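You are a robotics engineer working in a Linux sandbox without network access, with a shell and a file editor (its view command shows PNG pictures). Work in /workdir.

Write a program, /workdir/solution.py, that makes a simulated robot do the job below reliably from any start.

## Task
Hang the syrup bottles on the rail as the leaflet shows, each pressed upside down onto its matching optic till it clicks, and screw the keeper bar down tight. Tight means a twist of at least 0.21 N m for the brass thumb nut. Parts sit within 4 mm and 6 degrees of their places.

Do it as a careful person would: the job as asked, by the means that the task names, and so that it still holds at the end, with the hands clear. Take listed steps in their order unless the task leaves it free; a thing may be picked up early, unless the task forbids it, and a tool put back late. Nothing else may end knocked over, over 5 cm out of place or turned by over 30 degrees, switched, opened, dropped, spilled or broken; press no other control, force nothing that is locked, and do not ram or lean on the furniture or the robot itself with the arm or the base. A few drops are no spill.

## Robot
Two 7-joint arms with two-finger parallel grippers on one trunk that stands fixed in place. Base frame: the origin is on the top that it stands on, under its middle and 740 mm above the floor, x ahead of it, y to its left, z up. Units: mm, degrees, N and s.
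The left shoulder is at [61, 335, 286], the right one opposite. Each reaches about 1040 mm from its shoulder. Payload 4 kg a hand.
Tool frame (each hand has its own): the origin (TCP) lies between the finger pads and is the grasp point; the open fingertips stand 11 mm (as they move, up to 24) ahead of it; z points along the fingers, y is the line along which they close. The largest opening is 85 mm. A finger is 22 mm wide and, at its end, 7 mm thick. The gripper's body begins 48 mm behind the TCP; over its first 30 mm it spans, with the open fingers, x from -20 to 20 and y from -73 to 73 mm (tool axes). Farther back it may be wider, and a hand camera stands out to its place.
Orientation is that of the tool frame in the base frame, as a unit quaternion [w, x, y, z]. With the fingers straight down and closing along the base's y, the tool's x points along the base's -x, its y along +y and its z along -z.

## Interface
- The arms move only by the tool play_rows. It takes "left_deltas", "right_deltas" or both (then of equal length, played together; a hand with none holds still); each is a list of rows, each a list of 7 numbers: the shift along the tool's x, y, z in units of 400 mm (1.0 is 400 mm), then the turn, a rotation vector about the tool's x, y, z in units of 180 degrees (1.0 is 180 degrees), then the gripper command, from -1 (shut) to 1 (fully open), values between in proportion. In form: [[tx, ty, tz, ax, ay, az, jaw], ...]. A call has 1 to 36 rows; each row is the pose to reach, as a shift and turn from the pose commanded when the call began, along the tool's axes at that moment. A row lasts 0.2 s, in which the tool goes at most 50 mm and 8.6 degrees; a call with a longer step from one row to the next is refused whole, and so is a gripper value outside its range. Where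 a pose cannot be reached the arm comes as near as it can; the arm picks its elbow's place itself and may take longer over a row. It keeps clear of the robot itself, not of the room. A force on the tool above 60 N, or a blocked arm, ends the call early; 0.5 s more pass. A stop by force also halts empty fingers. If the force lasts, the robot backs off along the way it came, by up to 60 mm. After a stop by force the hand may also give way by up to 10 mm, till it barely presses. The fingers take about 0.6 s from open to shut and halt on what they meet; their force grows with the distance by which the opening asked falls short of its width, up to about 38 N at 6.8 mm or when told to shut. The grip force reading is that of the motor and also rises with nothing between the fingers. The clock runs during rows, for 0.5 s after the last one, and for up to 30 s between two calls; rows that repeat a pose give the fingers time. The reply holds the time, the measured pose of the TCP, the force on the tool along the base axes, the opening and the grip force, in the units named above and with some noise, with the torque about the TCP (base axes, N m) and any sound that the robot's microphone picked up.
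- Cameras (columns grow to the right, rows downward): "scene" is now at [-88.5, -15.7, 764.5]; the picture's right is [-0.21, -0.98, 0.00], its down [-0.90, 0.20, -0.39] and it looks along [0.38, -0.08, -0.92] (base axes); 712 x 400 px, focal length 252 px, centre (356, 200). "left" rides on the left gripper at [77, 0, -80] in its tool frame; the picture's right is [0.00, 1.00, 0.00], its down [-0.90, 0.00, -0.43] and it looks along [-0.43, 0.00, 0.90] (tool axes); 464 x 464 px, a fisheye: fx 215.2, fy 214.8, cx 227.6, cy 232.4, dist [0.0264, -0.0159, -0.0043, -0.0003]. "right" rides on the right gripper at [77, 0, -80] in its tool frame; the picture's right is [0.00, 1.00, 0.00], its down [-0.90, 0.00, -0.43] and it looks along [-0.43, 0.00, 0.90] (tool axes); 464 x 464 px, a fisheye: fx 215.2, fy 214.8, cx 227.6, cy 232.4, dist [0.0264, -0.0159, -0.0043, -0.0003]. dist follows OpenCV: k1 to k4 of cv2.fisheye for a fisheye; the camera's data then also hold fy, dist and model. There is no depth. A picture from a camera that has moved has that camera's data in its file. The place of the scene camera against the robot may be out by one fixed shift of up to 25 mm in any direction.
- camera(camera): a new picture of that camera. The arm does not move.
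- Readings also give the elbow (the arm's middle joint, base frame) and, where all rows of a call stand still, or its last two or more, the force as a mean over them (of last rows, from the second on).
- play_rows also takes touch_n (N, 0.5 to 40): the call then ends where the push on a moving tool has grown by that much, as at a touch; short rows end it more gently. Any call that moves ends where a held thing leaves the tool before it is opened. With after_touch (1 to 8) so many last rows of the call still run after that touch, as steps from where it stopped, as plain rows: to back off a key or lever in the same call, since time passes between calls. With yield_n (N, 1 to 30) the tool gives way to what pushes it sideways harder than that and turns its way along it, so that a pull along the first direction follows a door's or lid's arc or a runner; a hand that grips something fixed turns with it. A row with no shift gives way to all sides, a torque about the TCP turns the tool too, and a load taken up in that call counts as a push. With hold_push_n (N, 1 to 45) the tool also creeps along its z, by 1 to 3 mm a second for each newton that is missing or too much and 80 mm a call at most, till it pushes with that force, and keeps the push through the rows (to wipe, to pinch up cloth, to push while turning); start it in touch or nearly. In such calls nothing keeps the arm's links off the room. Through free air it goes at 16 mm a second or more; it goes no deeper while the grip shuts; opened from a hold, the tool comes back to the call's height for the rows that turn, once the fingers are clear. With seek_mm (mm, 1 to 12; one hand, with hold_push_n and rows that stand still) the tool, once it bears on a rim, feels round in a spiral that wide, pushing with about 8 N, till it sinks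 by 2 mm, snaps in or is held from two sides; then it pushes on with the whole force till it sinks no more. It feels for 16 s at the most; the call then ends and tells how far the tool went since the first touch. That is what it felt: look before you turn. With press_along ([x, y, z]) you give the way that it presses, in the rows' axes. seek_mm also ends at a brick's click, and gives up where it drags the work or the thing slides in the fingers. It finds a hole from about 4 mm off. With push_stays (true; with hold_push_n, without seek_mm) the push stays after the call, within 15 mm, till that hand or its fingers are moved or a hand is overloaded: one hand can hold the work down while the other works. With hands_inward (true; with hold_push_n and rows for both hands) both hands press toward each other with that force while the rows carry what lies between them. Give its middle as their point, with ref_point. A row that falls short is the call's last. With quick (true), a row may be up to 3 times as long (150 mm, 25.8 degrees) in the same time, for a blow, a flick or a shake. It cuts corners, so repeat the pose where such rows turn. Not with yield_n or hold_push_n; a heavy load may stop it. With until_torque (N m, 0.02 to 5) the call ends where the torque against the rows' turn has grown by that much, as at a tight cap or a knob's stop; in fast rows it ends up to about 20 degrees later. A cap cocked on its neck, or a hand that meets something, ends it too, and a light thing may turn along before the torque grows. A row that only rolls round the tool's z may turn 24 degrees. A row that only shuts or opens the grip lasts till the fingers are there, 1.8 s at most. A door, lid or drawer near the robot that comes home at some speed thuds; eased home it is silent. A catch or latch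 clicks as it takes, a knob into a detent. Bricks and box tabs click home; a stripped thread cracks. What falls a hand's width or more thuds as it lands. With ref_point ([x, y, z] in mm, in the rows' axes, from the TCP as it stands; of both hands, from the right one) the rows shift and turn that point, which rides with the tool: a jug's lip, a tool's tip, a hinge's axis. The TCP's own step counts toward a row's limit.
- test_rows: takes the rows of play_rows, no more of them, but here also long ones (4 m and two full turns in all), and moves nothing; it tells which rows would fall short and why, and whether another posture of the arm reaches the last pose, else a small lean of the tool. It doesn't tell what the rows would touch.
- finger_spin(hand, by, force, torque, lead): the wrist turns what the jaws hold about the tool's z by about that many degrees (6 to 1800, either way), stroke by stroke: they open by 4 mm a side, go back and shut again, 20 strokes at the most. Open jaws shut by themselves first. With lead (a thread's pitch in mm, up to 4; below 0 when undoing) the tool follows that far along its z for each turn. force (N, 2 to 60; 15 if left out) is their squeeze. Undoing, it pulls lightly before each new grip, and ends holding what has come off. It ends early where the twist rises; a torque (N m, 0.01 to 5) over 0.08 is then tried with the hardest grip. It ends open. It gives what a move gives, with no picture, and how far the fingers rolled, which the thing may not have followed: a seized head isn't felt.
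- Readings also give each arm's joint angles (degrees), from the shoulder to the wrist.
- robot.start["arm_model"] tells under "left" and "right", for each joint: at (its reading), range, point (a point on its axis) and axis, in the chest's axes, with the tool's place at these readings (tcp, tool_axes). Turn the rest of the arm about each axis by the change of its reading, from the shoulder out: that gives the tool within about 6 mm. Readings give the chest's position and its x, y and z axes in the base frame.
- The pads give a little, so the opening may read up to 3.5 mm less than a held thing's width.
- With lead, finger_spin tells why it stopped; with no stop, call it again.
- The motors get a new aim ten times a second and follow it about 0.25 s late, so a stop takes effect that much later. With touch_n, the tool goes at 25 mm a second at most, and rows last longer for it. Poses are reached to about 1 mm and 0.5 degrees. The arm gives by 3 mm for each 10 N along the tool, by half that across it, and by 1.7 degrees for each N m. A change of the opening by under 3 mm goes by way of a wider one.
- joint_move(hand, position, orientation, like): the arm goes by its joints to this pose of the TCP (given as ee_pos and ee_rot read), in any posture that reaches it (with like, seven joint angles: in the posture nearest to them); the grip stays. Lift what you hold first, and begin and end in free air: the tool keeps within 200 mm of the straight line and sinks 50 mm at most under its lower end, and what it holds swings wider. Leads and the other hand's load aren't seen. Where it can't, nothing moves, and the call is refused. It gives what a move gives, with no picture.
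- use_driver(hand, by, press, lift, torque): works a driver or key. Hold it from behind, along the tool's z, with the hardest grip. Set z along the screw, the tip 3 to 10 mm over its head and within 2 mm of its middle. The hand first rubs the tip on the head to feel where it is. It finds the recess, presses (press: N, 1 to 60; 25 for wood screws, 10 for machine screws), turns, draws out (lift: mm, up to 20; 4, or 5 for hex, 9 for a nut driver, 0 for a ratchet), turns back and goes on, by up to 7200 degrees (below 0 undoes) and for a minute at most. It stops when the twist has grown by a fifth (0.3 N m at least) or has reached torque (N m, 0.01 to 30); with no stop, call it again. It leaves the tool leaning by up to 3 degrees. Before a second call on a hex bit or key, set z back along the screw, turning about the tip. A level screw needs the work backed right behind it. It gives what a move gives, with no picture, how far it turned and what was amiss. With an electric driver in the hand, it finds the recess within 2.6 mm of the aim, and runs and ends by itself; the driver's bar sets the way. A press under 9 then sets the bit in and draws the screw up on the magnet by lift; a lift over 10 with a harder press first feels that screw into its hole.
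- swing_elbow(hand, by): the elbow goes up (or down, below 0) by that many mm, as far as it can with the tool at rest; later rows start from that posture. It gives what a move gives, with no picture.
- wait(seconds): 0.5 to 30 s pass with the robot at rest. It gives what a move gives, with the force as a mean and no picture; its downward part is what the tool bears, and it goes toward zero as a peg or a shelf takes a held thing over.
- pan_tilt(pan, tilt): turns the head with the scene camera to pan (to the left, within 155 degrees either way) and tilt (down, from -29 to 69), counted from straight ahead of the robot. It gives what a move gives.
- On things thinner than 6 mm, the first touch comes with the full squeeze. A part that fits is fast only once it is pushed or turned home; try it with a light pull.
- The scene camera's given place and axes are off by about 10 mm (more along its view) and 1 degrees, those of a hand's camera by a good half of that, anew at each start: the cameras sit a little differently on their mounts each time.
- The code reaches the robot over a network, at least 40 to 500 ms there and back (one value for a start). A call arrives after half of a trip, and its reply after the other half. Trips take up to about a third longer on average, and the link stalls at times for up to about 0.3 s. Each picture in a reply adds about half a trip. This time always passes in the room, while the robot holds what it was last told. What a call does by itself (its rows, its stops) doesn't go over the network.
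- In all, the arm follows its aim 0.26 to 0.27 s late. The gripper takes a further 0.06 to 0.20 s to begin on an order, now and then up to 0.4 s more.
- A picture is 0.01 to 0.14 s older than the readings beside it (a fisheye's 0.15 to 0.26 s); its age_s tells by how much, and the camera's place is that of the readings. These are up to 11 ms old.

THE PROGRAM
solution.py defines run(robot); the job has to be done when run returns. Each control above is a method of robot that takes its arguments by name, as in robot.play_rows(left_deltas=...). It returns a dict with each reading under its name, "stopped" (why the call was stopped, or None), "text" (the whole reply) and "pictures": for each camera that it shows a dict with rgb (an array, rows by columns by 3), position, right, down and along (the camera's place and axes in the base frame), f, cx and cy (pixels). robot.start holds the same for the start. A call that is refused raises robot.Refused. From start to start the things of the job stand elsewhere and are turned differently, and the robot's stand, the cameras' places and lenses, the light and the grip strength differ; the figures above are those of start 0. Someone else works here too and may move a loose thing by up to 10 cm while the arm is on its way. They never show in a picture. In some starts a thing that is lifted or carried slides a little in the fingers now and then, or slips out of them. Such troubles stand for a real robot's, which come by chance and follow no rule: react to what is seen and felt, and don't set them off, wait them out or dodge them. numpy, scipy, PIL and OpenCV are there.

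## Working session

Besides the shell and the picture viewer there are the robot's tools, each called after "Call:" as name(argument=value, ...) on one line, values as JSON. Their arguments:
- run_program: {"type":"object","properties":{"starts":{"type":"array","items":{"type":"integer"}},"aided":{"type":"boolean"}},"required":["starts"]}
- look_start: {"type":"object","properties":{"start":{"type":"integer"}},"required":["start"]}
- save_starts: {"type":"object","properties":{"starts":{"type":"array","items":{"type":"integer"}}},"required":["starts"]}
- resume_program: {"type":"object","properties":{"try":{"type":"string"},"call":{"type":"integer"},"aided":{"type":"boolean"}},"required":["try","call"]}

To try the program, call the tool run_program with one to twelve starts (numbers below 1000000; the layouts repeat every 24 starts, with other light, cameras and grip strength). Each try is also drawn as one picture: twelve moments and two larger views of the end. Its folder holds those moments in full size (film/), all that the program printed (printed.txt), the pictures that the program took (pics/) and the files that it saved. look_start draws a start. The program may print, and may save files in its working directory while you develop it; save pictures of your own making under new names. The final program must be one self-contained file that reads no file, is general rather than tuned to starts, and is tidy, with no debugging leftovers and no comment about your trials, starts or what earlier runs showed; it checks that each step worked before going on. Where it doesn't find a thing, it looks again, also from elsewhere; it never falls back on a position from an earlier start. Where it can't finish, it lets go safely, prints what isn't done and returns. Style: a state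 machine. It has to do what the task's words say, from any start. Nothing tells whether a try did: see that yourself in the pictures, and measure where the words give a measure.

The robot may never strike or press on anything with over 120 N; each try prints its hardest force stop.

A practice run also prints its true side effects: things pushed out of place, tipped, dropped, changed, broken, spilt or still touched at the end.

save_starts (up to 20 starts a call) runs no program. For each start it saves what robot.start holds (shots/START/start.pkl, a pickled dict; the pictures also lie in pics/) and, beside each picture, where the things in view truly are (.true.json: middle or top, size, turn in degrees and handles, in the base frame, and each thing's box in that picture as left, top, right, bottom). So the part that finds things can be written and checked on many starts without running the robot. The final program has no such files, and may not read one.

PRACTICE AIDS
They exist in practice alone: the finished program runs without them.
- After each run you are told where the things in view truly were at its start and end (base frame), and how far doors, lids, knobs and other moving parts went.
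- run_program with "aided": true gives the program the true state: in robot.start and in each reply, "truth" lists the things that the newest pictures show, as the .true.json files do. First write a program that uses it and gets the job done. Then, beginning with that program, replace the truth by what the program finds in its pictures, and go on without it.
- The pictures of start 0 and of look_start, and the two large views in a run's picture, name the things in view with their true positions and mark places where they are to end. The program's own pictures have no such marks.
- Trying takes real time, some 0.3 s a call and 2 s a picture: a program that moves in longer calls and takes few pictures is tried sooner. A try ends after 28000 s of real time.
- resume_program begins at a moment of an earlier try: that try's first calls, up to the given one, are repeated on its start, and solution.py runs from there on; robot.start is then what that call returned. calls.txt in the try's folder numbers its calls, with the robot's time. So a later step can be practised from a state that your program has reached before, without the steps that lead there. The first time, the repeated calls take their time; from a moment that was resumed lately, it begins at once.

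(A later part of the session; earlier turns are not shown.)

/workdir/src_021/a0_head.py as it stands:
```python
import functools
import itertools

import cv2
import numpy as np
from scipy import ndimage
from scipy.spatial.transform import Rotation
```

```bash
cd /workdir; ls; wc -l src/*; cat mk.sh dev.sh; cat src/a0_head* src/a_math* src/b_shape*
```

```text
core.py
dev
dev.sh
lg
lgn
log.txt
mk.sh
pics
res.sh
runs
shots
solution.py
src
src_021
start0
tru.py
v
    10 src/a0_head.py
    70 src/a_math.py
   135 src/b_shape.py
   207 src/c_view.py
   181 src/d_parts.py
   135 src/e_arm.py
   140 src/f_plan.py
   124 src/g_grasp.py
    94 src/h_fit.py
   269 src/i_find.py
    65 src/k_scene.py
   171 src/l_planner.py
   141 src/m_rig.py
    92 src/n_pilot.py
   342 src/p_job.py
     2 src/z_run.py
  2178 total
cat src/a0_head.py; for f in src/a_*.py src/[b-z]_*.py; do cat $f; echo; echo; done
# usage: sh dev.sh [extra python line ...]
sh mk.sh > core.py; cat core.py dev/hooks.py > solution.py; for l in "$@"; do echo "$l" >> solution.py; done
import contextlib
import functools
import itertools
import operator

import cv2
import numpy as np
from scipy import ndimage
from scipy.spatial.transform import Rotation

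EX, EY, EZ = np.eye(3)
HANDS = ("left", "right")


def norm(v):
    return np.sqrt(np.einsum("...i,...i", v, v))


def unit(v):
    v = np.asarray(v, float)
    return v / (norm(v)[..., None] + 1e-12)


def wrap(angle, period=360.0):
    return (angle + period / 2) % period - period / 2


def turn(axis, degrees):
    """Rotation matrices about one unit axis, for one angle or an array of them."""
    k = np.array([[0, -axis[2], axis[1]], [axis[2], 0, -axis[0]], [-axis[1], axis[0], 0]])
    a = np.radians(np.asarray(degrees, float))[..., None, None]
    return np.eye(3) + np.sin(a) * k + (1 - np.cos(a)) * (k @ k)


def pose(position=(0, 0, 0), rotation=np.eye(3)):
    position, rotation = np.asarray(position, float), np.asarray(rotation, float)
    out = np.zeros(np.broadcast_shapes(position.shape[:-1], rotation.shape[:-2]) + (4, 4))
    out[..., :3, :3], out[..., :3, 3], out[..., 3, 3] = rotation, position, 1
    return out


def upright(x, y, z=0.0, yaw=0.0):
    return pose((x, y, z), turn(EZ, yaw))


def inverse(t):
    return np.linalg.inv(t)


def apply(t, points):
    return np.asarray(points, float) @ np.swapaxes(t[..., :3, :3], -1, -2) + (
        t[..., None, :3, 3] if t.ndim > 2 else t[:3, 3])


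def shifted(t, by):
    out = np.array(t)
    out[..., :3, 3] += by
    return out


def twist(v):
    """The pose that shifts by v[:3] (mm) and turns by the rotation vector v[3:] (degrees)."""
    return pose(v[:3], Rotation.from_rotvec(v[3:], degrees=True).as_matrix())


def untwist(t):
    return np.r_[t[:3, 3], Rotation.from_matrix(t[:3, :3]).as_rotvec(degrees=True)]


def between(a, b, share):
    """The pose that lies this share of the straight way from a to b."""
    return a @ twist(untwist(inverse(a) @ b) * share)


def yaw_of(t):
    return float(np.degrees(np.arctan2(t[1, 0], t[0, 0])))


def angle_between(a, b):
    return np.degrees(np.arccos(np.clip(np.sum(unit(a) * unit(b), axis=-1), -1, 1)))
class Shape:
    """Boxes and turned solids, with the edges and the patches of colour that a camera can see on them."""

    def __init__(self, spacing=2.0):
        self.spacing = spacing
        self.boxes, self.cones, self.outlines = [], [], []
        self.points, self.tangents = np.zeros((0, 3)), np.zeros((0, 3))
        self.patches, self.tones = [], []

    def _count(self, length):
        return max(2, int(length / self.spacing))

    def _add(self, points, tangents):
        self.points = np.vstack([self.points, points])
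        self.tangents = np.vstack([self.tangents, np.broadcast_to(tangents, points.shape)])

    def line(self, a, b):
        a, b = np.array(a, float), np.array(b, float)
        n = self._count(norm(b - a))
        self._add(a + (b - a) * ((np.arange(n) + 1) / (n + 1))[:, None], unit(b - a))

    def loop(self, *corners):
        for a, b in zip(corners, corners[1:] + corners[:1]):
            self.line(a, b)

    def ring(self, radius, z, at=(0, 0), arc=(-180, 180)):
        n = max(8, self._count(radius * np.radians(arc[1] - arc[0])))
        a = np.radians(arc[0] + (arc[1] - arc[0]) * (np.arange(n) + 0.5) / n)
        c, s = np.cos(a), np.sin(a)
        self._add(np.column_stack([at[0] + radius * c, at[1] + radius * s, np.full(n, z)]),
                  np.column_stack([-s, c, 0 * c]))

    def box(self, x, y, z, edges="xyz"):
        lo, hi = np.array([sorted(x), sorted(y), sorted(z)], float).T
        self.boxes.append((lo, hi))
        for axis in ("xyz".index(e) for e in edges):
            for corner in itertools.product(*[(lo[i],) if i == axis else (lo[i], hi[i]) for i in range(3)]):
                self.line(corner, corner + np.eye(3)[axis] * (hi - lo))

    def lathe(self, profile, at=(0, 0), outline=True):
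        """A solid turned about an upright axis; profile lists (radius, height) upward."""
        for (r0, z0), (r1, z1) in zip(profile, profile[1:]):
            self.cones.append((*at, r0, z0, r1, z1))
            if outline:
                n = self._count(np.hypot(r1 - r0, z1 - z0))
                for s in (np.arange(n) + 1) / (n + 1):
                    self.outlines.append((*at, r0 + (r1 - r0) * s, z0 + (z1 - z0) * s, (r1 - r0) / (z1 - z0)))

    def paint(self, tone, xs, ys, zs):
        for point in itertools.product(xs, ys, zs):
            self.patches.append(point)
            self.tones.append(tone)

    def paint_round(self, tone, radius, zs, angles=range(0, 360, 30)):
        for a in np.radians(angles):
            self.paint(tone, [radius * np.cos(a)], [radius * np.sin(a)], zs)

    def edges(self, eye):
        """Edge points and their tangents, with the outlines as seen from eye (own frame)."""
        if not self.outlines:
            return self.points, self.tangents
        x, y, r, z, slope = np.tile(np.array(self.outlines), (2, 1)).T
        cosine = (r + slope * (eye[2] - z)) / (np.hypot(eye[0] - x, eye[1] - y) + 1e-9)
        side = np.repeat([1, -1], len(self.outlines))
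        a = np.arctan2(eye[1] - y, eye[0] - x) + side * np.arccos(np.clip(cosine, -1, 1))
        c, s, shown = np.cos(a), np.sin(a), np.abs(cosine) < 0.9
        return (np.vstack([self.points, np.column_stack([x + r * c, y + r * s, z])[shown]]),
                np.vstack([self.tangents, unit(np.column_stack([slope * c, slope * s, 1 + 0 * c]))[shown]]))

    def hides(self, points, eye, grow=-0.3):
        """Whether the solids, grown by so much, stand between each point and the eye."""
        ray = (eye - points)[:, None]
        ray = np.where(np.abs(ray) < 1e-6, 1e-6, ray)
        start = points[:, None]
        hidden = np.zeros(len(points), bool)
        if self.boxes:
            lo, hi = np.array(self.boxes).transpose(1, 0, 2)
            a, b = (lo - grow - start) / ray, (hi + grow - start) / ray
            hidden |= (np.maximum(np.minimum(a, b).max(2), 0) < np.minimum(np.maximum(a, b).min(2), 1)).any(1)
        if self.cones:
            x, y, r0, z0, r1, z1 = np.array(self.cones).T
            a, b = (z0 - grow - start[..., 2]) / ray[..., 2], (z1 + grow - start[..., 2]) / ray[..., 2]
            near, far = np.maximum(np.minimum(a, b), 0), np.minimum(np.maximum(a, b), 1)
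            slope = (r1 - r0) / (z1 - z0)
            px, py, pr = start[..., 0] - x, start[..., 1] - y, r0 + grow + slope * (start[..., 2] - z0)
            dx, dy, dr = ray[..., 0], ray[..., 1], slope * ray[..., 2]
            qa, qb, qc = dx ** 2 + dy ** 2 - dr ** 2, px * dx + py * dy - pr * dr, px ** 2 + py ** 2 - pr ** 2
            best = np.clip(-qb / np.where(np.abs(qa) < 1e-9, 1e-9, qa), near, far)
            least = np.min([qa * t * t + 2 * qb * t + qc for t in (near, far, best)], axis=0)
            hidden |= ((least < 0) & (near < far)).any(1)
        return hidden

    def distance(self, points):
        """Distance of each point from the solids; below zero inside them."""
        gaps = []
        if self.boxes:
            lo, hi = np.array(self.boxes).transpose(1, 0, 2)
            d = np.maximum(lo - points[:, None], points[:, None] - hi)
            gaps.append(norm(np.maximum(d, 0)) + np.minimum(d.max(2), 0))
        if self.cones:
            x, y, r0, z0, r1, z1 = np.array(self.cones).T
            z = points[:, 2:]
            radius = r0 + (r1 - r0) * np.clip((z - z0) / (z1 - z0), 0, 1)
            out, up = np.hypot(points[:, :1] - x, points[:, 1:2] - y) - radius, np.maximum(z0 - z, z - z1)
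            gaps.append(np.hypot(np.maximum(out, 0), np.maximum(up, 0)) + np.minimum(np.maximum(out, up), 0))
        return np.hstack(gaps).min(1)

    def lowest(self, at):
        """The height of the shape's lowest point at this pose."""
        up, lean = at[2, :3], np.hypot(*at[2, :2])
        heights = [np.minimum(lo * up, hi * up).sum() for lo, hi in self.boxes]
        heights += [up @ (x, y, z) - r * lean for x, y, *ends in self.cones for r, z in (ends[:2], ends[2:])]
        return at[2, 3] + min(heights)

    def resting(self, rotation):
        """The pose in which the shape, turned so, rests on the table with its middle over the origin."""
        at = pose(-rotation @ self.middle, rotation)
        return shifted(at, -self.lowest(at) * EZ)

    def corners(self):
        """Points whose hull holds the shape."""
        out = [c for lo, hi in self.boxes for c in itertools.product(*zip(lo, hi))]
        for x, y, r0, z0, r1, z1 in self.cones:
            out += [(x + r * np.cos(a), y + r * np.sin(a), z) for r, z in ((r0, z0), (r1, z1))
                    for a in np.arange(8) * np.pi / 4]
        return np.array(out)

    def middle(self):
        return (self.corners.min(0) + self.corners.max(0)) / 2

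    def radius(self):
        return norm(self.corners - self.middle).max() + 2
```

```bash
cd /workdir; cat src/p_job*
```

```text
SURVEY = [("right", (310, -290, 335), 180), ("right", (290, -620, 335), 180), ("right", (210, -570, 340), 90),
          ("left", (310, -70, 335), 180), ("left", (290, 210, 335), 180), ("left", (200, 90, 340), -90)]
KIT = ([(kind, colour) for kind in ("bottle", "optic") for colour in COLOURS]
       + [("bar", None)] + [("bracket", None)] * 3 + [("nut", None)] * 2 + [("sleeve", None)] * 2)
PRESS = {"bracket": 15, "optic": 10, "bottle": 15, "sleeve": 10, "bar": 8, "nut": 8}
# Where a part meets the part that bears it, in its own frame.
MATES = {"optic": (TONGUE_X, 0, HOOK_UNDERSIDE), "bottle": (0, 0, BOTTLE_HEIGHT - 20)}
TIGHT = 0.3
MOST_SETBACKS = 24


class GiveUp(Exception):
    """The job cannot be finished."""


class Job:
    """The state machine: each state is a method that returns the next one."""

    def __init__(self, robot):
        self.rig, self.scene = Rig(robot), Scene()
        self.planner = Planner(self.scene, {name: hand.arm for name, hand in self.rig.hands.items()})
        self.pilot = Pilot(self.rig, self.scene, self.planner)
        self.missing = [Thing(kind, SHAPES[kind], None, colour) for kind, colour in KIT]
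        self.views, self.labelled = [], []
        self.leg = self.hand = self.home = None
        self.setbacks, self.ending = 0, False

    def run(self):
        state = self.survey
        while state:
            try:
                state = state()
            except (Setback, GiveUp) as trouble:
                print(f"Trouble: {trouble}.")
                self.setbacks += 1
                self.ending |= isinstance(trouble, GiveUp) or self.setbacks > MOST_SETBACKS
                state = self.recover if self.setbacks <= MOST_SETBACKS + 6 else self.report

    # Finding things

    def survey(self):
        """Look over the whole table, and find the stand and the leaflet."""
        scene = self.scene
        self.views = [hand.view(self.rig.robot.start["pictures"][name]) for name, hand in self.rig.hands.items()]
        for view in self.views:
            rough_calibration(view)
        for aside in ((0, 0, 0), (50, -60, 20), (-30, 70, 20)):
            for name, position, heading in SURVEY:
                self.views.append(self.pilot.look_from(self.pilot.engage(name), grip(np.add(position, aside), heading, 0, 0)))
            stand, merit_found = find_stand(self.views, scene.things)
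            if merit_found > PRESENT:
                break
        else:
            raise GiveUp("the stand was not found")
        calibrate(self.views, [stand], scene.things)
        scene.set_stand(stand, read_labels(stand, self.views))
        leaflet, merit_found = find_leaflet(self.views, scene.things)
        if merit_found > PRESENT:
            scene.fixtures.append(leaflet)
        self.take_stock()
        calibrate(self.views, [stand] + [part for part in scene.parts if part.kind != "bar"], scene.things)
        self.pilot.unseen = []
        return self.search

    def take_stock(self):
        """Look for the missing parts in the pictures that are still true."""
        scene = self.scene
        for part in list(self.missing):
            found, merit_found = find(part, self.views, scene.things, scene.free_ground)
            if merit_found > LIKELY:
                self.missing.remove(part)
                scene.parts.append(found)
                if part.kind == "bar" and all(t.kind != "rest" for t in scene.fixtures):
                    rest, merit_found = find_rest(found, self.views, scene.things)
                    scene.fixtures += [rest] * (merit_found > 0.35)

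    def novelty(self, point, views):
        """Rates directions from a point by how far they lie from those of these views."""
        seen = unit(np.array([view.eye[:3, 3] for view in views] + [point - EZ]) - point)
        return lambda ways: angle_between(ways[:, None], seen).min(1).clip(0, 45)

    def search(self):
        """Look again, from elsewhere each time, until no part is missing."""
        sweep = itertools.cycle(apply(self.scene.stand.at, [(x, y, 30) for x in (140, -80) for y in (0, 300, -300, 520, -520)]))
        for number in range(16):
            if not self.missing:
                return self.choose
            last = self.missing[0]
            point = np.r_[last.middle[:2], 30] if last.at is not None and number < 3 else next(sweep)
            self.views.append(self.pilot.look_at(point, 280, (0, 20), self.novelty(point, self.views)))
            self.take_stock()
        raise GiveUp("not found: " + ", ".join(map(str, self.missing)))

    def track(self, part, view):
        """Correct a loose part's pose by a new picture. Returns whether it is still where it was."""
        others = without(self.scene.things, part)
        found, merit_found = follow_part(part, view, others)
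        if merit_found < SURE:
            around = self.scene.free_ground & (norm((GROUND - part.middle)[..., :2]) < 140)
            other, merit_other = find(part, [view], others, around)
            if merit_other > max(LIKELY, merit_found + 0.05) and norm(other.middle - found.middle) > 4:
                merit_found = 0.0
        if merit_found > PRESENT:
            part.at = found.at
            return True
        print(f"The {part} is not where it was.")
        self.lose(part, [view])
        return False

    def lose(self, part, views):
        """Count a part as missing; only these pictures are still true."""
        self.scene.parts.remove(part)
        self.missing.append(part)
        self.views = views
        if views:
            self.take_stock()

    def read_label(self):
        """Look at a bottle from the side until it is clear which way its label faces."""
        bottle = self.leg.part
        point, views, facings = apply(bottle.at, (0, 0, 60)), [], []
        while len(views) < 5 and (len(facings) < 2 or angle_between(*facings[-2:]) > 5):
            edges, novelty = turn(EZ, [-LABEL_ARC, LABEL_ARC]) @ bottle.at[:3, 0], self.novelty(point, views)
            views.append(self.pilot.look_at(point, 230, (-25, -10), lambda ways: 60 * (ways @ edges.T).max(1) + novelty(ways)))
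            if not self.track(bottle, views[-1]):
                return self.search
            others = without(self.scene.things, bottle)
            turned, clarity = turn_to_label(bottle, views[-1:], others)
            if clarity > 0.4:
                fit({turned: ON_TABLE}, views[-1:], others)
                facings.append(turned.at[:3, 0])
            bottle.at = (turned if clarity > 0.4 else turn_to_label(bottle, views, others)[0]).at
        if facings:
            x, y, _ = np.sum(facings[-2:], axis=0)
            bottle.at = upright(*bottle.at[:3, 3], np.degrees(np.arctan2(y, x)))
        self.labelled.append(bottle)
        return self.choose

    # Taking a part up

    def choose(self):
        """Decide on the next carry."""
        slots = self.scene.next_slots
        if not slots:
            return self.finish
        self.leg = self.planner.next_leg(slots, [part for part in self.scene.loose if part.kind == slots[0].kind])
        if self.leg is None:
            raise GiveUp(f"no hand can bring the {slots[0]} to its place")
        if self.leg.part.kind == "bottle" and self.leg.slot and self.leg.part not in self.labelled:
            return self.read_label
        return self.approach

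    def approach(self):
        """Bring the open hand before the part, and see that the part is still there."""
        leg = self.leg
        hand = self.hand = self.pilot.engage(leg.hand)
        hand.open_to(leg.grasp.opening)
        planned = grip_frame(leg.part) @ leg.grip
        self.pilot.enter(hand, leg.part, leg.grasp.opening, planned[None], LIFT, placing=False)
        if not self.track(leg.part, hand.picture()):
            return self.search
        change = untwist(inverse(planned) @ grip_frame(leg.part) @ leg.grip)
        if norm(change[:3]) > 8 or norm(change[3:]) > 8 or is_tipped(leg.part) != (leg.grasp is ASTRIDE):
            return self.choose
        return self.reach

    def reach(self):
        """Bring the fingers round the part."""
        leg, hand = self.leg, self.hand
        tool = grip_frame(leg.part) @ leg.grip
        hand.move(tool @ pose(-0.7 * BACK * EZ))
        hand.step(inverse(hand.tool) @ tool, touch_n=5)
        self.views = []
        if norm(hand.tool[:3, 3] - tool[:3, 3]) > 4:
            raise Setback(f"the fingers met something on their way to the {leg.part}")
        return self.level if is_tipped(leg.part) else self.grasp

    def level(self):
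        """Push a bar that leans on its rest away from it, so that it comes to lie flat."""
        hand, bar = self.hand, self.leg.part
        downhill = unit(bar.at[:3, 2] * [1, 1, 0])
        hand.shift(26 * downhill, pace=3, touch_n=12)
        hand.shift(-10 * downhill, pace=4)
        bar.at = shifted(grip_frame(bar), 13 * downhill - grip_frame(bar)[2, 3] * EZ)
        return self.release

    def grasp(self):
        """Take the part, and lift it."""
        leg, hand, part = self.leg, self.hand, self.leg.part
        hand.open_to(0)
        if not hand.grips(leg.grasp.width):
            raise Setback(f"the fingers did not close on the {part}")
        offset = untwist(inverse(hand.tool) @ grip_frame(part) @ leg.grip)
        part.at, part.hand = twist(offset * [1, 0, 1, 0, 1, 0]) @ inverse(leg.grip), hand.name
        self.labelled = without(self.labelled, part)
        hand.move(shifted(hand.tool, LIFT * EZ))
        return self.carry

    def carry(self):
        """Bring the part over its goal."""
        leg = self.leg
        goals = self.planner.goals(leg.slot) if leg.slot else leg.goal[None]
        leg.goal = goals[self.pilot.enter(self.hand, leg.part, leg.grasp.opening, goals @ leg.grip, leg.rise, placing=True)]
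        return self.align if leg.slot else self.set_down

    # Putting it down

    def look_at_load(self):
        """Take a picture, and correct by it how the part sits in the fingers."""
        part, view = self.leg.part, self.hand.picture()
        if not self.hand.grips(self.leg.grasp.width):
            raise Setback(f"the fingers no longer hold the {part}")
        part.at = follow_held(part, view, without(self.scene.things, part))[0].at
        return view

    def set_down(self):
        """Lower the part onto the table."""
        leg, hand = self.leg, self.hand
        self.look_at_load()
        hand.move(shifted(leg.goal @ inverse(leg.part.at), 25 * EZ), pace=15)
        if not hand.shift(-40 * EZ, pace=4, touch_n=3) or not hand.grips(leg.grasp.width):
            raise Setback(f"the {leg.part} did not meet the table")
        standing = hand.tool @ leg.part.at
        if standing[2, 3] > 9:
            hand.move(shifted(hand.tool, LIFT * EZ), pace=15)
            raise Setback(f"the {leg.part} met something above the table")
        leg.part.at, leg.part.hand = upright(*standing[:2, 3], 0, yaw_of(standing)), None
        return self.release

    def sight(self):
        """Where the tool must be for the held part to sit in its slot, from a picture of both."""
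        leg, view, goal = self.leg, self.look_at_load(), self.leg.goal
        held = leg.part.moved(leg.part.at)
        if held.kind in MATES:
            support = self.scene.support(leg.slot)
            seen, mate = support.moved(support.at), apply(goal, MATES[held.kind])
            fit({held: AS_SEEN, seen: IN_PLACE}, [view], without(self.scene.things, leg.part, support))
            goal = shifted(goal, apply(seen.at @ inverse(support.at), mate) - mate)
        return goal @ inverse(held.at)

    def align(self):
        """Bring the part just over its seat."""
        self.hand.move(shifted(self.sight(), (OVERLAP[self.leg.part.kind] + 9) * self.leg.up), pace=10)
        return self.insert

    def proud(self):
        """How far the tool stands above the place where its part is home."""
        return (self.hand.tool - self.home)[:3, 3] @ self.leg.up

    def insert(self):
        """Lower the part onto its seat, feeling for the way in if it stands up on a rim, and press it home."""
        leg, hand, kind, down = self.leg, self.hand, self.leg.part.kind, -self.leg.up
        self.home, allowed = self.sight(), 3 + THREAD_LENGTH * (kind == "nut")
        hand.home_in(shifted(self.home, -(OVERLAP[kind] + 2) * down), 4, 0.15 if kind == "bar" else 0.4)
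        self.rig.sounds = ""
        hand.shift((OVERLAP[kind] + 4) * down, pace=3, touch_n=4)
        hand.press(PRESS[kind], down, **({"seek_mm": 4} if self.proud() > allowed else {}))
        if kind == "bar" and self.proud() > allowed:
            hand.press(PRESS[kind], down, 2.5 * np.sin(np.linspace(0, 2 * np.pi, 30))[:, None] * leg.goal[:3, 0])
        if kind == "bottle" and not self.clicked():
            hand.press(35, down)
        if self.proud() > allowed or not hand.grips(leg.grasp.width) or kind == "bottle" and not self.clicked():
            hand.shift((self.proud() - OVERLAP[kind] - HOVER) * down, pace=5, touch_n=25)
            raise Setback(f"the {leg.part} did not go home")
        if kind == "nut":
            return self.screw
        leg.part.at, leg.part.hand = self.scene.seat(leg.slot, hung=True), None
        return self.release

    def clicked(self):
        return "snap" in self.rig.sounds or "click" in self.rig.sounds

    def screw(self):
        """Run the nut down its stud until it is tight on the bar."""
        leg, hand, whole = self.leg, self.hand, 360 * THREAD_LENGTH / THREAD_PITCH
        rolled, stopped = hand.spin(1, TIGHT, 1.3 * whole)
        if "torque asked" in stopped and rolled > 0.7 * whole and self.proud() < 2.5:
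            leg.part.at, leg.part.hand = self.scene.seat(leg.slot), None
            return self.release
        hand.spin(-1, 2 * TIGHT, 1.5 * whole)
        hand.shift((OVERLAP["nut"] + HOVER - self.proud()) * EZ, pace=5, touch_n=10)
        raise Setback(f"the nut did not run down tight in {rolled:.0f} degrees")

    def release(self):
        """Open the fingers and draw back."""
        leg, hand = self.leg, self.hand
        leg.slot, slot = None, leg.slot
        if slot:
            slot.part = leg.part
        hand.open_to(leg.grasp.opening)
        hand.move(hand.tool @ pose(-BACK * EZ), pace=15)
        return self.inspect if slot else self.settle

    def settle(self):
        """See that the part stands where it was put."""
        return self.choose if self.track(self.leg.part, self.hand.picture()) else self.search

    def inspect(self):
        """See that the part sits in its slot, from a second place if the first one leaves a doubt."""
        part, views = self.leg.part, [self.hand.picture()]
        while seated_merit(part, views[-1], without(self.scene.things, part)) < PRESENT:
            if len(views) == 3:
                print(f"The {part} has not stayed in its place.")
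                next(slot for slot in self.scene.slots if slot.part is part).part = None
                self.lose(part, views)
                return self.search
            views.append(self.pilot.look_at(part.middle, 200, (-25, -10, 5), self.novelty(part.middle, views)))
        return self.choose

    # Setbacks, and the end

    def recover(self):
        """Go on from a setback: try again, put the part aside, or get the empty hand clear and look about."""
        leg, hand = self.leg, self.hand
        if leg and leg.part.hand:
            if hand.grips(leg.grasp.width):
                leg.misses += 1
                if leg.misses > 2 or self.ending or not leg.slot:
                    self.planner.failures.append((hand.name, leg.goal @ leg.grip))
                    self.leg = self.planner.put_aside(leg, hand.tool[:3, 3]) or leg
                return self.carry
            print(f"The {leg.part} has left the fingers.")
            leg.part.at, leg.part.hand = hand.tool @ leg.part.at, None
            self.lose(leg.part, [])
        elif leg:
            self.planner.failures.append((leg.hand, grip_frame(leg.part) @ leg.grip))
        if leg and hand and hand.name == leg.hand:
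            hand.open_to(max(hand.opening, leg.grasp.opening))
            self.pilot.withdraw(hand)
        self.leg = None
        return self.finish if self.ending else self.search if self.scene.stand else self.survey

    def finish(self):
        """Take both hands clear of the work."""
        self.leg, self.ending = None, True
        for hand in self.rig.hands.values():
            self.pilot.park(hand)
        return self.report

    def report(self):
        undone = [str(slot) for slot in self.scene.slots if slot.part is None] if self.scene.slots else ["everything"]
        print("Not done: " + ", ".join(undone) + "." if undone else "Done: the bottles hang, and both nuts are tight.")
```

```bash
cd /workdir; cat src/c_view* src/d_parts*
```

```text
MOUNT = pose((77.0, 0.0, -80.0), np.array([[0, -0.9024, -0.4308], [1, 0, 0], [0, -0.4308, 0.9024]]))
COLOURS = ("green", "yellow", "red")


class Thing:
    """A shape at a pose (in the base frame, or in that of the hand that holds it), with views that show it there."""

    def __init__(self, kind, shape, at, colour=None, hand=None):
        self.kind, self.shape, self.at, self.colour, self.hand = kind, shape, at, colour, hand
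        self.views = []

    def __str__(self):
        return f"{self.colour} {self.kind}" if self.colour else self.kind

    def tone(self, name):
        return self.colour if name == "own" else name

    def moved(self, at):
        return Thing(self.kind, self.shape, at, self.colour, self.hand)

    @property
    def middle(self):
        return apply(self.at, self.shape.middle)

    @property
    def pivot(self):
        """The frame in which its pose is corrected."""
        return np.eye(4) if self.hand else upright(*self.middle, yaw_of(self.at))


class Camera:
    """What is learnt of a hand's camera: how it sits off its given place, and the table's hue in it."""

    def __init__(self, hand):
        self.hand, self.mount, self.table_hue = hand, np.eye(4), -0.28


def sample(image, pixels, how=cv2.INTER_LINEAR):
    flat = np.asarray(pixels, np.float32).reshape(-1, 2)
    rows = np.zeros((len(flat) // 1024 + 1, 1024, 2), np.float32)
    rows.reshape(-1, 2)[:len(flat)] = flat
    out = cv2.remap(image, rows, None, how)
    return out.reshape(-1, *image.shape[2:])[:len(flat)].reshape(*pixels.shape[:-1], *image.shape[2:])


def ramp(value, zero, one):
    return np.clip((value - zero) / (one - zero), 0, 1)


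class View:
    """One picture of a hand's camera."""

    def __init__(self, picture, camera, screen):
        self.camera, self.hand, self.screen = camera, camera.hand, screen
        axes = np.column_stack([picture[k] for k in ("right", "down", "along")])
        self.given = pose(picture["position"], Rotation.from_matrix(axes).as_matrix())
        self.tool = self.given @ inverse(MOUNT)
        self.focal = np.array([picture["f"], picture["fy"]], float)
        self.centre = np.array([picture["cx"], picture["cy"]], float)
        self.dist = np.array(picture["dist"], float)
        self.rgb = np.array(picture["rgb"], np.uint8)

    @property
    def eye(self):
        return self.given @ self.camera.mount

    def lens(self, p):
        r = np.hypot(p[..., 0], p[..., 1]) + 1e-9
        t = np.minimum(np.arctan2(r, p[..., 2]), 1.4)
        s, k = t * t, self.dist
        bent = t * (1 + s * (k[0] + s * (k[1] + s * (k[2] + s * k[3]))))
        return self.centre + self.focal * p[..., :2] * (bent / r)[..., None]

    def project(self, points):
        return self.lens(apply(inverse(self.eye), points))

    def scale(self, point):
        """Pixels to the millimetre at this point."""
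        return self.focal[0] / norm(point - self.eye[:3, 3])

    def inside(self, pixels, border=8):
        size = np.array(self.rgb.shape[1::-1])
        return (norm(pixels - self.centre) < 240 - border) & ((pixels > border) & (pixels < size - border)).all(-1)

    def place_of(self, thing):
        return self.tool @ thing.at if thing.hand else thing.at

    def blockers(self, thing, others, slack=5.0):
        """The things that may stand between the camera and this thing, were it to move by slack."""
        if thing.kind == "pads":
            return []
        things = [thing] + [t for t in [*others, self.screen] if t is not thing and t.hand in (None, self.hand)]
        toward = np.array([apply(self.place_of(t), t.shape.middle) for t in things]) - self.eye[:3, 3]
        radii, depth = np.array([t.shape.radius + slack * (t is thing) for t in things]), norm(toward)
        cones = np.where(depth > radii, np.degrees(np.arcsin(np.minimum(radii / depth, 1))), 180)
        near = (depth - radii < depth[0] + radii[0]) & (angle_between(toward, toward[0]) < cones + cones[0])
        return [t for t, close in zip(things[1:], near[1:]) if close]

    def in_sight(self, points, blockers, own=None):
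        """Which of these points (base frame) the picture shows."""
        eye, seen = self.eye[:3, 3], self.inside(self.project(points))
        for thing in [own] * (own is not None) + blockers:
            if seen.any():
                back = inverse(self.place_of(thing))
                seen[seen] = ~thing.shape.hides(apply(back, points[seen]), apply(back, eye), -0.3 if thing is own else 0.8)
        return seen

    def clear(self, things):
        """One at the pixels that show the table, zero at the rim and where the gripper or these things are."""
        size, eye = self.rgb.shape[1::-1], self.eye
        offset = (np.stack(np.meshgrid(*[np.arange(2, n, 4) for n in size]), -1) - self.centre) / self.focal
        rays = np.dstack([unit(offset) * np.sin(norm(offset))[..., None], np.cos(norm(offset))]) @ eye[:3, :3].T
        ground = eye[:3, 3] + rays * eye[2, 3] / np.maximum(-rays[..., 2:], 0.1)
        seen = self.in_sight(ground.reshape(-1, 3), [self.screen, *things]).reshape(rays.shape[:2])
        return cv2.resize(cv2.erode(np.float32(seen), None), size)

    def edges(self, thing, blockers, most=400):
        """The thing's edge points in sight (base frame), their pixels and the edges' normals there."""
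        at = self.place_of(thing)
        points, tangents = thing.shape.edges(apply(inverse(at), self.eye[:3, 3]))
        every = len(points) // (2 * most) + 1
        points, tangents = apply(at, points[::every]), tangents[::every] @ at[:3, :3].T
        pixels = self.project(points)
        step = self.project(points + 0.2 * tangents) - pixels
        seen = self.in_sight(points, blockers, thing) & (norm(step) > 0.05 * self.scale(points))
        return points[seen], pixels[seen], unit(step[seen][:, ::-1] * [1, -1])

    @functools.lru_cache(maxsize=18)
    def gradients(self, blur):
        """The colours' slopes along the picture's columns and rows, in 64ths."""
        rgb = np.float32(self.rgb)
        soft = cv2.GaussianBlur(128 * (rgb / 128) ** 1.5 / 1.5, (0, 0), blur)
        level = (cv2.GaussianBlur(rgb.mean(2), (0, 0), 6)[..., None] + 10) / 128
        return [np.int16(np.clip(2 * cv2.Scharr(soft, -1, *d) / level, -3e4, 3e4)) for d in ((1, 0), (0, 1))]

    def slopes(self, pixels, normals, blur=0.7):
        """How fast the colour changes across and along edges with these normals at these pixels."""
        gx, gy = (sample(g, pixels, cv2.INTER_CUBIC if blur < 1 else cv2.INTER_LINEAR) for g in self.gradients(blur))
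        nx, ny = np.float32(normals[..., :1] / 64), np.float32(normals[..., 1:] / 64)
        return norm(gx * nx + gy * ny), norm(gy * nx - gx * ny)

    def match(self, pixels, normals, reach):
        """For each edge point, the distance along its normal to the picture's edge, and a weight."""
        steps = np.arange(-reach - 1, reach + 1.01, 0.5)
        at = pixels[:, None] + steps[:, None] * normals[:, None]
        along = normals[:, None, ::-1] * [1, -1]
        c = sum(self.slopes(at + s * along, normals[:, None])[0] for s in (-0.8, 0.8)) / 2
        mid = c[:, 1:-1]
        peak = (mid >= c[:, :-2]) & (mid > c[:, 2:])
        merit = peak * mid / (mid + 8) * np.exp(-0.5 * (steps[1:-1] / (0.7 * reach)) ** 2)
        i, k = np.arange(len(c)), merit.argmax(1) + 1
        low, top, high = c[i, k - 1], c[i, k], c[i, k + 1]
        offset = steps[k] + 0.25 * (low - high) / np.minimum(low - 2 * top + high, -1e-6)
        weight = (merit.max(1) > 0) * np.clip((top - 1.5) / 6, 0, 1)
        return np.where(weight > 0, offset, 0), weight

    @property
    def hues(self):
        """The logarithms of red and of blue over green."""
        red, green, blue = cv2.GaussianBlur(np.float32(self.rgb) + 8, (0, 0), 0.7).transpose(2, 0, 1)
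        return np.log(red / green), np.log(blue / green)

    def tones(self):
        """For each named tone, how far each pixel has it, from 0 to 255."""
        (r, b), grey = self.hues, self.rgb.mean(2, dtype=np.float32)
        level = cv2.GaussianBlur(grey + 4, (0, 0), 0.6)
        light = level / (np.float32(cv2.medianBlur(np.uint8(grey), 61)) + 4)
        tones = {"green": ramp(r, -0.06, -0.25) * ramp(b, 0.02, -0.1),
                 "yellow": ramp(b, -0.33, -0.55) * ramp(r, -0.2, -0.05) * ramp(r, 0.6, 0.45),
                 "red": ramp(r, 0.25, 0.45) * ramp(b / np.maximum(r, 0.1), -0.9, -0.5),
                 "blue": ramp(b, 0.08, 0.2) * ramp(r, -0.15, -0.35),
                 "dark": ramp(light, 0.8, 0.55)}
        tones["vivid"] = np.max([tones[colour] for colour in COLOURS], axis=0)
        tones["plain"] = 1 - np.maximum(tones["vivid"], tones["blue"])
        tones["grey"] = tones["plain"] * ramp(b - r - self.camera.table_hue, 0.05, 0.15)
        tones["white"] = np.maximum(tones["grey"] * ramp(light, 0.9, 1.08), tones["plain"] * ramp(light, 1.02, 1.1))
        tones["dull"] = 1 - tones["white"]
        tones["steel"] = np.maximum(tones["white"], tones["grey"] * ramp(light, 0.6, 0.8))
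        tones["brass"] = np.maximum(tones["yellow"], ramp(light, 1.0, 1.08))
        shiny = np.float32(np.maximum(tones["steel"], tones["brass"]))
        rings = [cv2.circle(np.zeros((2 * n + 1,) * 2, np.uint8), (n, n), n, 1) for n in (3, 4, 5, 7, 9, 12, 16)]
        tones["bore"] = np.max([ramp(level / cv2.erode(level, ring), 0.95, 0.8)
                                * ramp(cv2.filter2D(shiny, -1, ring / ring.sum()), 0.2, 0.6) for ring in rings], axis=0)
        return {name: np.uint8(255 * tone) for name, tone in tones.items()}

    def tone(self, name, pixels):
        return sample(self.tones[name], pixels) / 255

    def support(self, thing, blockers, moves, blur):
        """Evidence for the thing after each move: sums and counts, of its edges and of its patches."""
        at = self.place_of(thing)
        moves = (moves @ self.tool[:3, :3].T if thing.hand else moves)[:, None]
        weight = min(self.scale(apply(at, thing.shape.middle)), 1.0) ** 2
        sums, counts = np.zeros((2, len(moves))), np.zeros((2, 1))
        points, _, normals = self.edges(thing, blockers, most=400 if len(moves) == 1 else 120)
        across, along = self.slopes(self.project(points + moves), normals, blur)
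        edge = np.maximum(across - along, 0)
        sums[0], counts[0] = (edge / (edge + 4 / blur)).sum(1), len(points)
        if len(thing.shape.patches):
            points, tones = apply(at, thing.shape.patches), np.array(thing.shape.tones)
            seen = self.in_sight(points, blockers, thing)
            for tone in set(tones[seen]):
                pixels = self.project(points[seen & (tones == tone)] + moves)
                sums[1] += self.tone(thing.tone(tone), pixels).sum(1)
            counts[1] = seen.sum()
        return weight * sums, weight * counts
# Every part's frame has x toward the stand's front, y along the rail and z up, as the part stands on the table.
PITCH = 88.0
RAIL_X, RAIL_TOP = -29.0, 80.4
PLATE_X, PLATE_Y, PLATE_TOP = 58.3, 184.7, 8.3
POST_X, POST_Y, POST_TOP, STUD_TOP = 20.7, 155.0, 209.0, 275.0
SLOT_X, SLOT_TOP, POCKET_X, BRACKET_TOP = -7.3, 34.3, 8.2, 42.0
TONGUE_X, TONGUE_END, HOOK_UNDERSIDE, COLLAR_TOP, CORK_TOP = -34.4, 43.8, 67.6, 80.4, 103.0
BOTTLE_HEIGHT, SLEEVE_HEIGHT, BAR_THICKNESS, NUT_HEIGHT = 150.0, 45.0, 8.0, 18.0
OPTIC_X, SAG, SAG_CENTRE = 21.0, 3.0, (13.0, 0.0, 72.0)
THREAD_PITCH, THREAD_LENGTH = 1.25, 7.5
LABEL_ARC = 80.5
TABLE_BACK, TABLE_FRONT, TABLE_SIDE = -390.0, 295.0, 650.0


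def rectangle(shape, x, y, z):
    """A flat rectangle's edges; one of x, y and z is a number, the other two are ranges."""
    spans = [np.atleast_1d(v) for v in (x, y, z)]
    a, b, c, d = (tuple(p) for p in itertools.product(*spans))
    shape.loop(a, b, d, c)


def make_stand():
    s = Shape(4.0)
    s.box((-PLATE_X, PLATE_X), (-PLATE_Y, PLATE_Y), (0, PLATE_TOP), edges="")
    rectangle(s, (-PLATE_X, PLATE_X), (-PLATE_Y, PLATE_Y), PLATE_TOP)
    s.box((RAIL_X - 4.4, RAIL_X + 4.4), (-140, 140), (40.7, RAIL_TOP))
    for at in ((POST_X, POST_Y), (POST_X, -POST_Y)):
        s.lathe([(10, 8), (10, POST_TOP)], at)
        s.spacing = 2.0
        s.lathe([(4, POST_TOP), (4, STUD_TOP)], at)
        s.ring(10, POST_TOP, at)
        s.ring(4, STUD_TOP, at)
        s.spacing = 4.0
    s.spacing = 2.0
    for y in (-PITCH, 0, PITCH):
        rectangle(s, (39, 55.2), (y - 30.6, y + 30.6), PLATE_TOP)
        rectangle(s, RAIL_X + 4.4, (y - 17, y + 17), (45.3, 75.2))
        s.paint("vivid", [42, 52], [y - 27, y + 27], [PLATE_TOP])
        s.paint("vivid", [RAIL_X + 4.4], [y - 10, y + 10], [52, 68])
        s.paint("plain", [28, 47], [y - 44, y + 44], [PLATE_TOP])
        for side in (-20.7, 20.7):
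            s.lathe([(4, RAIL_TOP), (1.7, 88.5)], (RAIL_X, y + side))
    return s


def make_bracket():
    s, width = Shape(2.0), (-16.8, 16.8)
    back, front, slot = -18.7, 17.6, (SLOT_X - 5.45, SLOT_X + 5.45)
    for x, low in (((back, slot[0]), 0), ((slot[1], front), 0), ((back, front), SLOT_TOP)):
        s.box(x, width, (low, BRACKET_TOP), edges="")
    side = [(back, 0), (back, BRACKET_TOP), (front, BRACKET_TOP), (front, 0),
            (slot[1], 0), (slot[1], SLOT_TOP), (slot[0], SLOT_TOP), (slot[0], 0)]
    for y in width:
        s.loop(*[(x, y, z) for x, z in side])
    for x, z in side:
        s.line((x, width[0], z), (x, width[1], z))
    rectangle(s, (POCKET_X - 4.5, POCKET_X + 4.5), (-10.5, 10.5), BRACKET_TOP)
    s.paint("dark", [POCKET_X - 1, POCKET_X + 1], [-6, 0, 6], [BRACKET_TOP])
    s.paint("grey", [-13, -5], [-11, 0, 11], [BRACKET_TOP])
    s.paint("grey", [back, front], [-9, 9], [12, 30])
    s.paint("grey", [7], width, [12, 30])
    s.paint("grey", [7], [-11, 0, 11], [0])
    return s


def make_optic():
    s, width = Shape(2.0), (-9.9, 9.9)
    s.lathe([(22, 0), (22, 12)], outline=False)
    s.lathe([(9.2, 22.8), (20.7, 33.5), (20.7, 47)])
    s.lathe([(19.5, 47), (19.5, 66.3)], outline=False)
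    s.lathe([(20.7, 66.3), (20.7, COLLAR_TOP)])
    s.lathe([(8.5, COLLAR_TOP), (8.5, 99), (7.3, CORK_TOP)])
    for radius, z in ((20.7, 47), (20.7, 66.3), (20.7, COLLAR_TOP), (8.5, COLLAR_TOP), (7.3, CORK_TOP)):
        s.ring(radius, z)
    back, inner, top = TONGUE_X - 3.9, TONGUE_X + 3.9, 76.7
    s.box((back, -15), width, (HOOK_UNDERSIDE, top), edges="")
    s.box((back, inner), width, (TONGUE_END, top), edges="")
    side = [(-18, top), (back, top), (back, TONGUE_END), (inner, TONGUE_END), (inner, HOOK_UNDERSIDE),
            (-18, HOOK_UNDERSIDE)]
    for y in width:
        for (x0, z0), (x1, z1) in zip(side, side[1:]):
            s.line((x0, y, z0), (x1, y, z1))
    for x, z in side[1:4]:
        s.line((x, width[0], z), (x, width[1], z))
    s.paint_round("own", 16, [COLLAR_TOP], range(0, 360, 45))
    s.paint_round("own", 20.7, [40, 73], range(0, 360, 45))
    s.paint("own", [-35, -30, -25], [-6, 6], [top])
    s.paint("own", [back], [-5, 5], [52, 68])
    s.paint("own", [TONGUE_X], width, [52, 68])
    return s


def make_bottle():
    s = Shape(3.0)
    s.lathe([(24.4, 2), (24.4, 96), (21.8, 107), (14.5, 121)])
    s.ring(24, 1.5)
    s.spacing = 2.0
    s.lathe([(13.1, 121), (13.1, BOTTLE_HEIGHT)])
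    for radius, z in ((13.1, 122.5), (13.1, BOTTLE_HEIGHT), (10, BOTTLE_HEIGHT)):
        s.ring(radius, z)
    for z in (21.3, 80.5):
        s.ring(24.4, z, arc=(-LABEL_ARC, LABEL_ARC))
    for a in np.radians([-LABEL_ARC, LABEL_ARC]):
        s.line(*[(24.4 * np.cos(a), 24.4 * np.sin(a), z) for z in (21.3, 80.5)])
    s.paint_round("own", 24.4, [10, 88])
    s.paint_round("own", 19.2, [112])
    s.paint_round("dark", 13.1, [130, 142], range(0, 360, 45))
    return s


def make_tube(radius, bore, foot, height, tone):
    s = Shape(1.5)
    s.lathe([(radius, foot), (radius, height)])
    for r, z in itertools.product((radius, bore), (foot, height)):
        s.ring(r, z)
    s.paint_round(tone, (radius + bore) / 2, [foot, height], range(0, 360, 45))
    s.paint("bore", [-0.7, 0.7], [-0.7, 0.7], [foot, height])
    return s


def make_bar():
    s = Shape(4.0)
    s.box((-15, 15), (-172, 172), (0, BAR_THICKNESS))
    s.spacing = 1.5
    for y in (-POST_Y, POST_Y):
        s.ring(5, BAR_THICKNESS, (0, y))
    s.paint("blue", [-9, 9], [-167, *range(-135, 136, 30), 167], [BAR_THICKNESS])
    return s


def make_rest():
    s = Shape(3.0)
    for y in (-110, 110):
        s.box((-30, 30), (y - 6, y + 6), (0, 12))
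        s.paint("white", [-24, -12, 0, 12, 24], [y], [12])
        s.paint("dull", [-39, -35, 35, 39], [y], [12])
    s.box((-8, 8), (-104, 104), (0, 3), edges="")
    return s


def make_leaflet():
    """The board's own plane: x out of its face, y along its foot, z up its slope."""
    s = Shape(6.0)
    s.box((-30, 0), (-210, 210), (0, 300), edges="")
    rectangle(s, 0, (-210, 210), (0, 300))
    rectangle(s, 0, (8.6, 193.2), (15, 74))
    rectangle(s, 0, (30, 170), (26.2, 41.5))
    s.paint("grey", [0], [-190, -30, 120, 190], [8, 120, 170])
    s.paint("vivid", [0], [56, 101, 146], [20, 48])
    return s


def make_solid(*boxes, lathes=()):
    s = Shape()
    for box in boxes:
        s.box(*box, edges="")
    for profile, at in lathes:
        s.lathe(profile, at, outline=False)
    return s


SHAPES = {"stand": make_stand(), "bracket": make_bracket(), "optic": make_optic(), "bottle": make_bottle(),
          "sleeve": make_tube(10.7, 4.8, 0, SLEEVE_HEIGHT, "steel"), "nut": make_tube(15.6, 3.7, 3.0, NUT_HEIGHT, "brass"),
          "bar": make_bar(), "rest": make_rest(), "leaflet": make_leaflet()}

# The ways in which a part can lie on the table, other than upright.
LYING, OVERTURNED = turn(EY, 90), turn(EY, 180)
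LIES = {kind: [SHAPES[kind].resting(rotation) for rotation in rotations] for kind, rotations in {
    "bracket": [*LYING @ turn(EZ, [0, 90, 180, 270]), OVERTURNED],
    "optic": LYING @ turn(EZ, [0, 55, -55, 107, -107]),
    "bottle": [LYING], "sleeve": [LYING], "nut": [LYING], "bar": []}.items()}

# Balls (x, y, z, radius) that hold a carried part.
LOAD_BALLS = {
    "bracket": [(x, y, z, 13) for x in (-8, 8) for y in (-7, 7) for z in (10, 32)],
    "optic": [(0, 0, 16, 24), (0, 0, 42, 23), (0, 0, 68, 24), (0, 0, 94, 11), (-31, 0, 68, 13), (-34, 0, 52, 12)],
    "bottle": [(0, 0, z, 27) for z in (18, 45, 72, 98)] + [(0, 0, 137, 16)],
    "sleeve": [(0, 0, z, 13) for z in (9, 23, 36)],
    "nut": [(0, 0, 9, 17)],
    "bar": [(0, y, 4, 17) for y in range(-160, 161, 20)],
}
```

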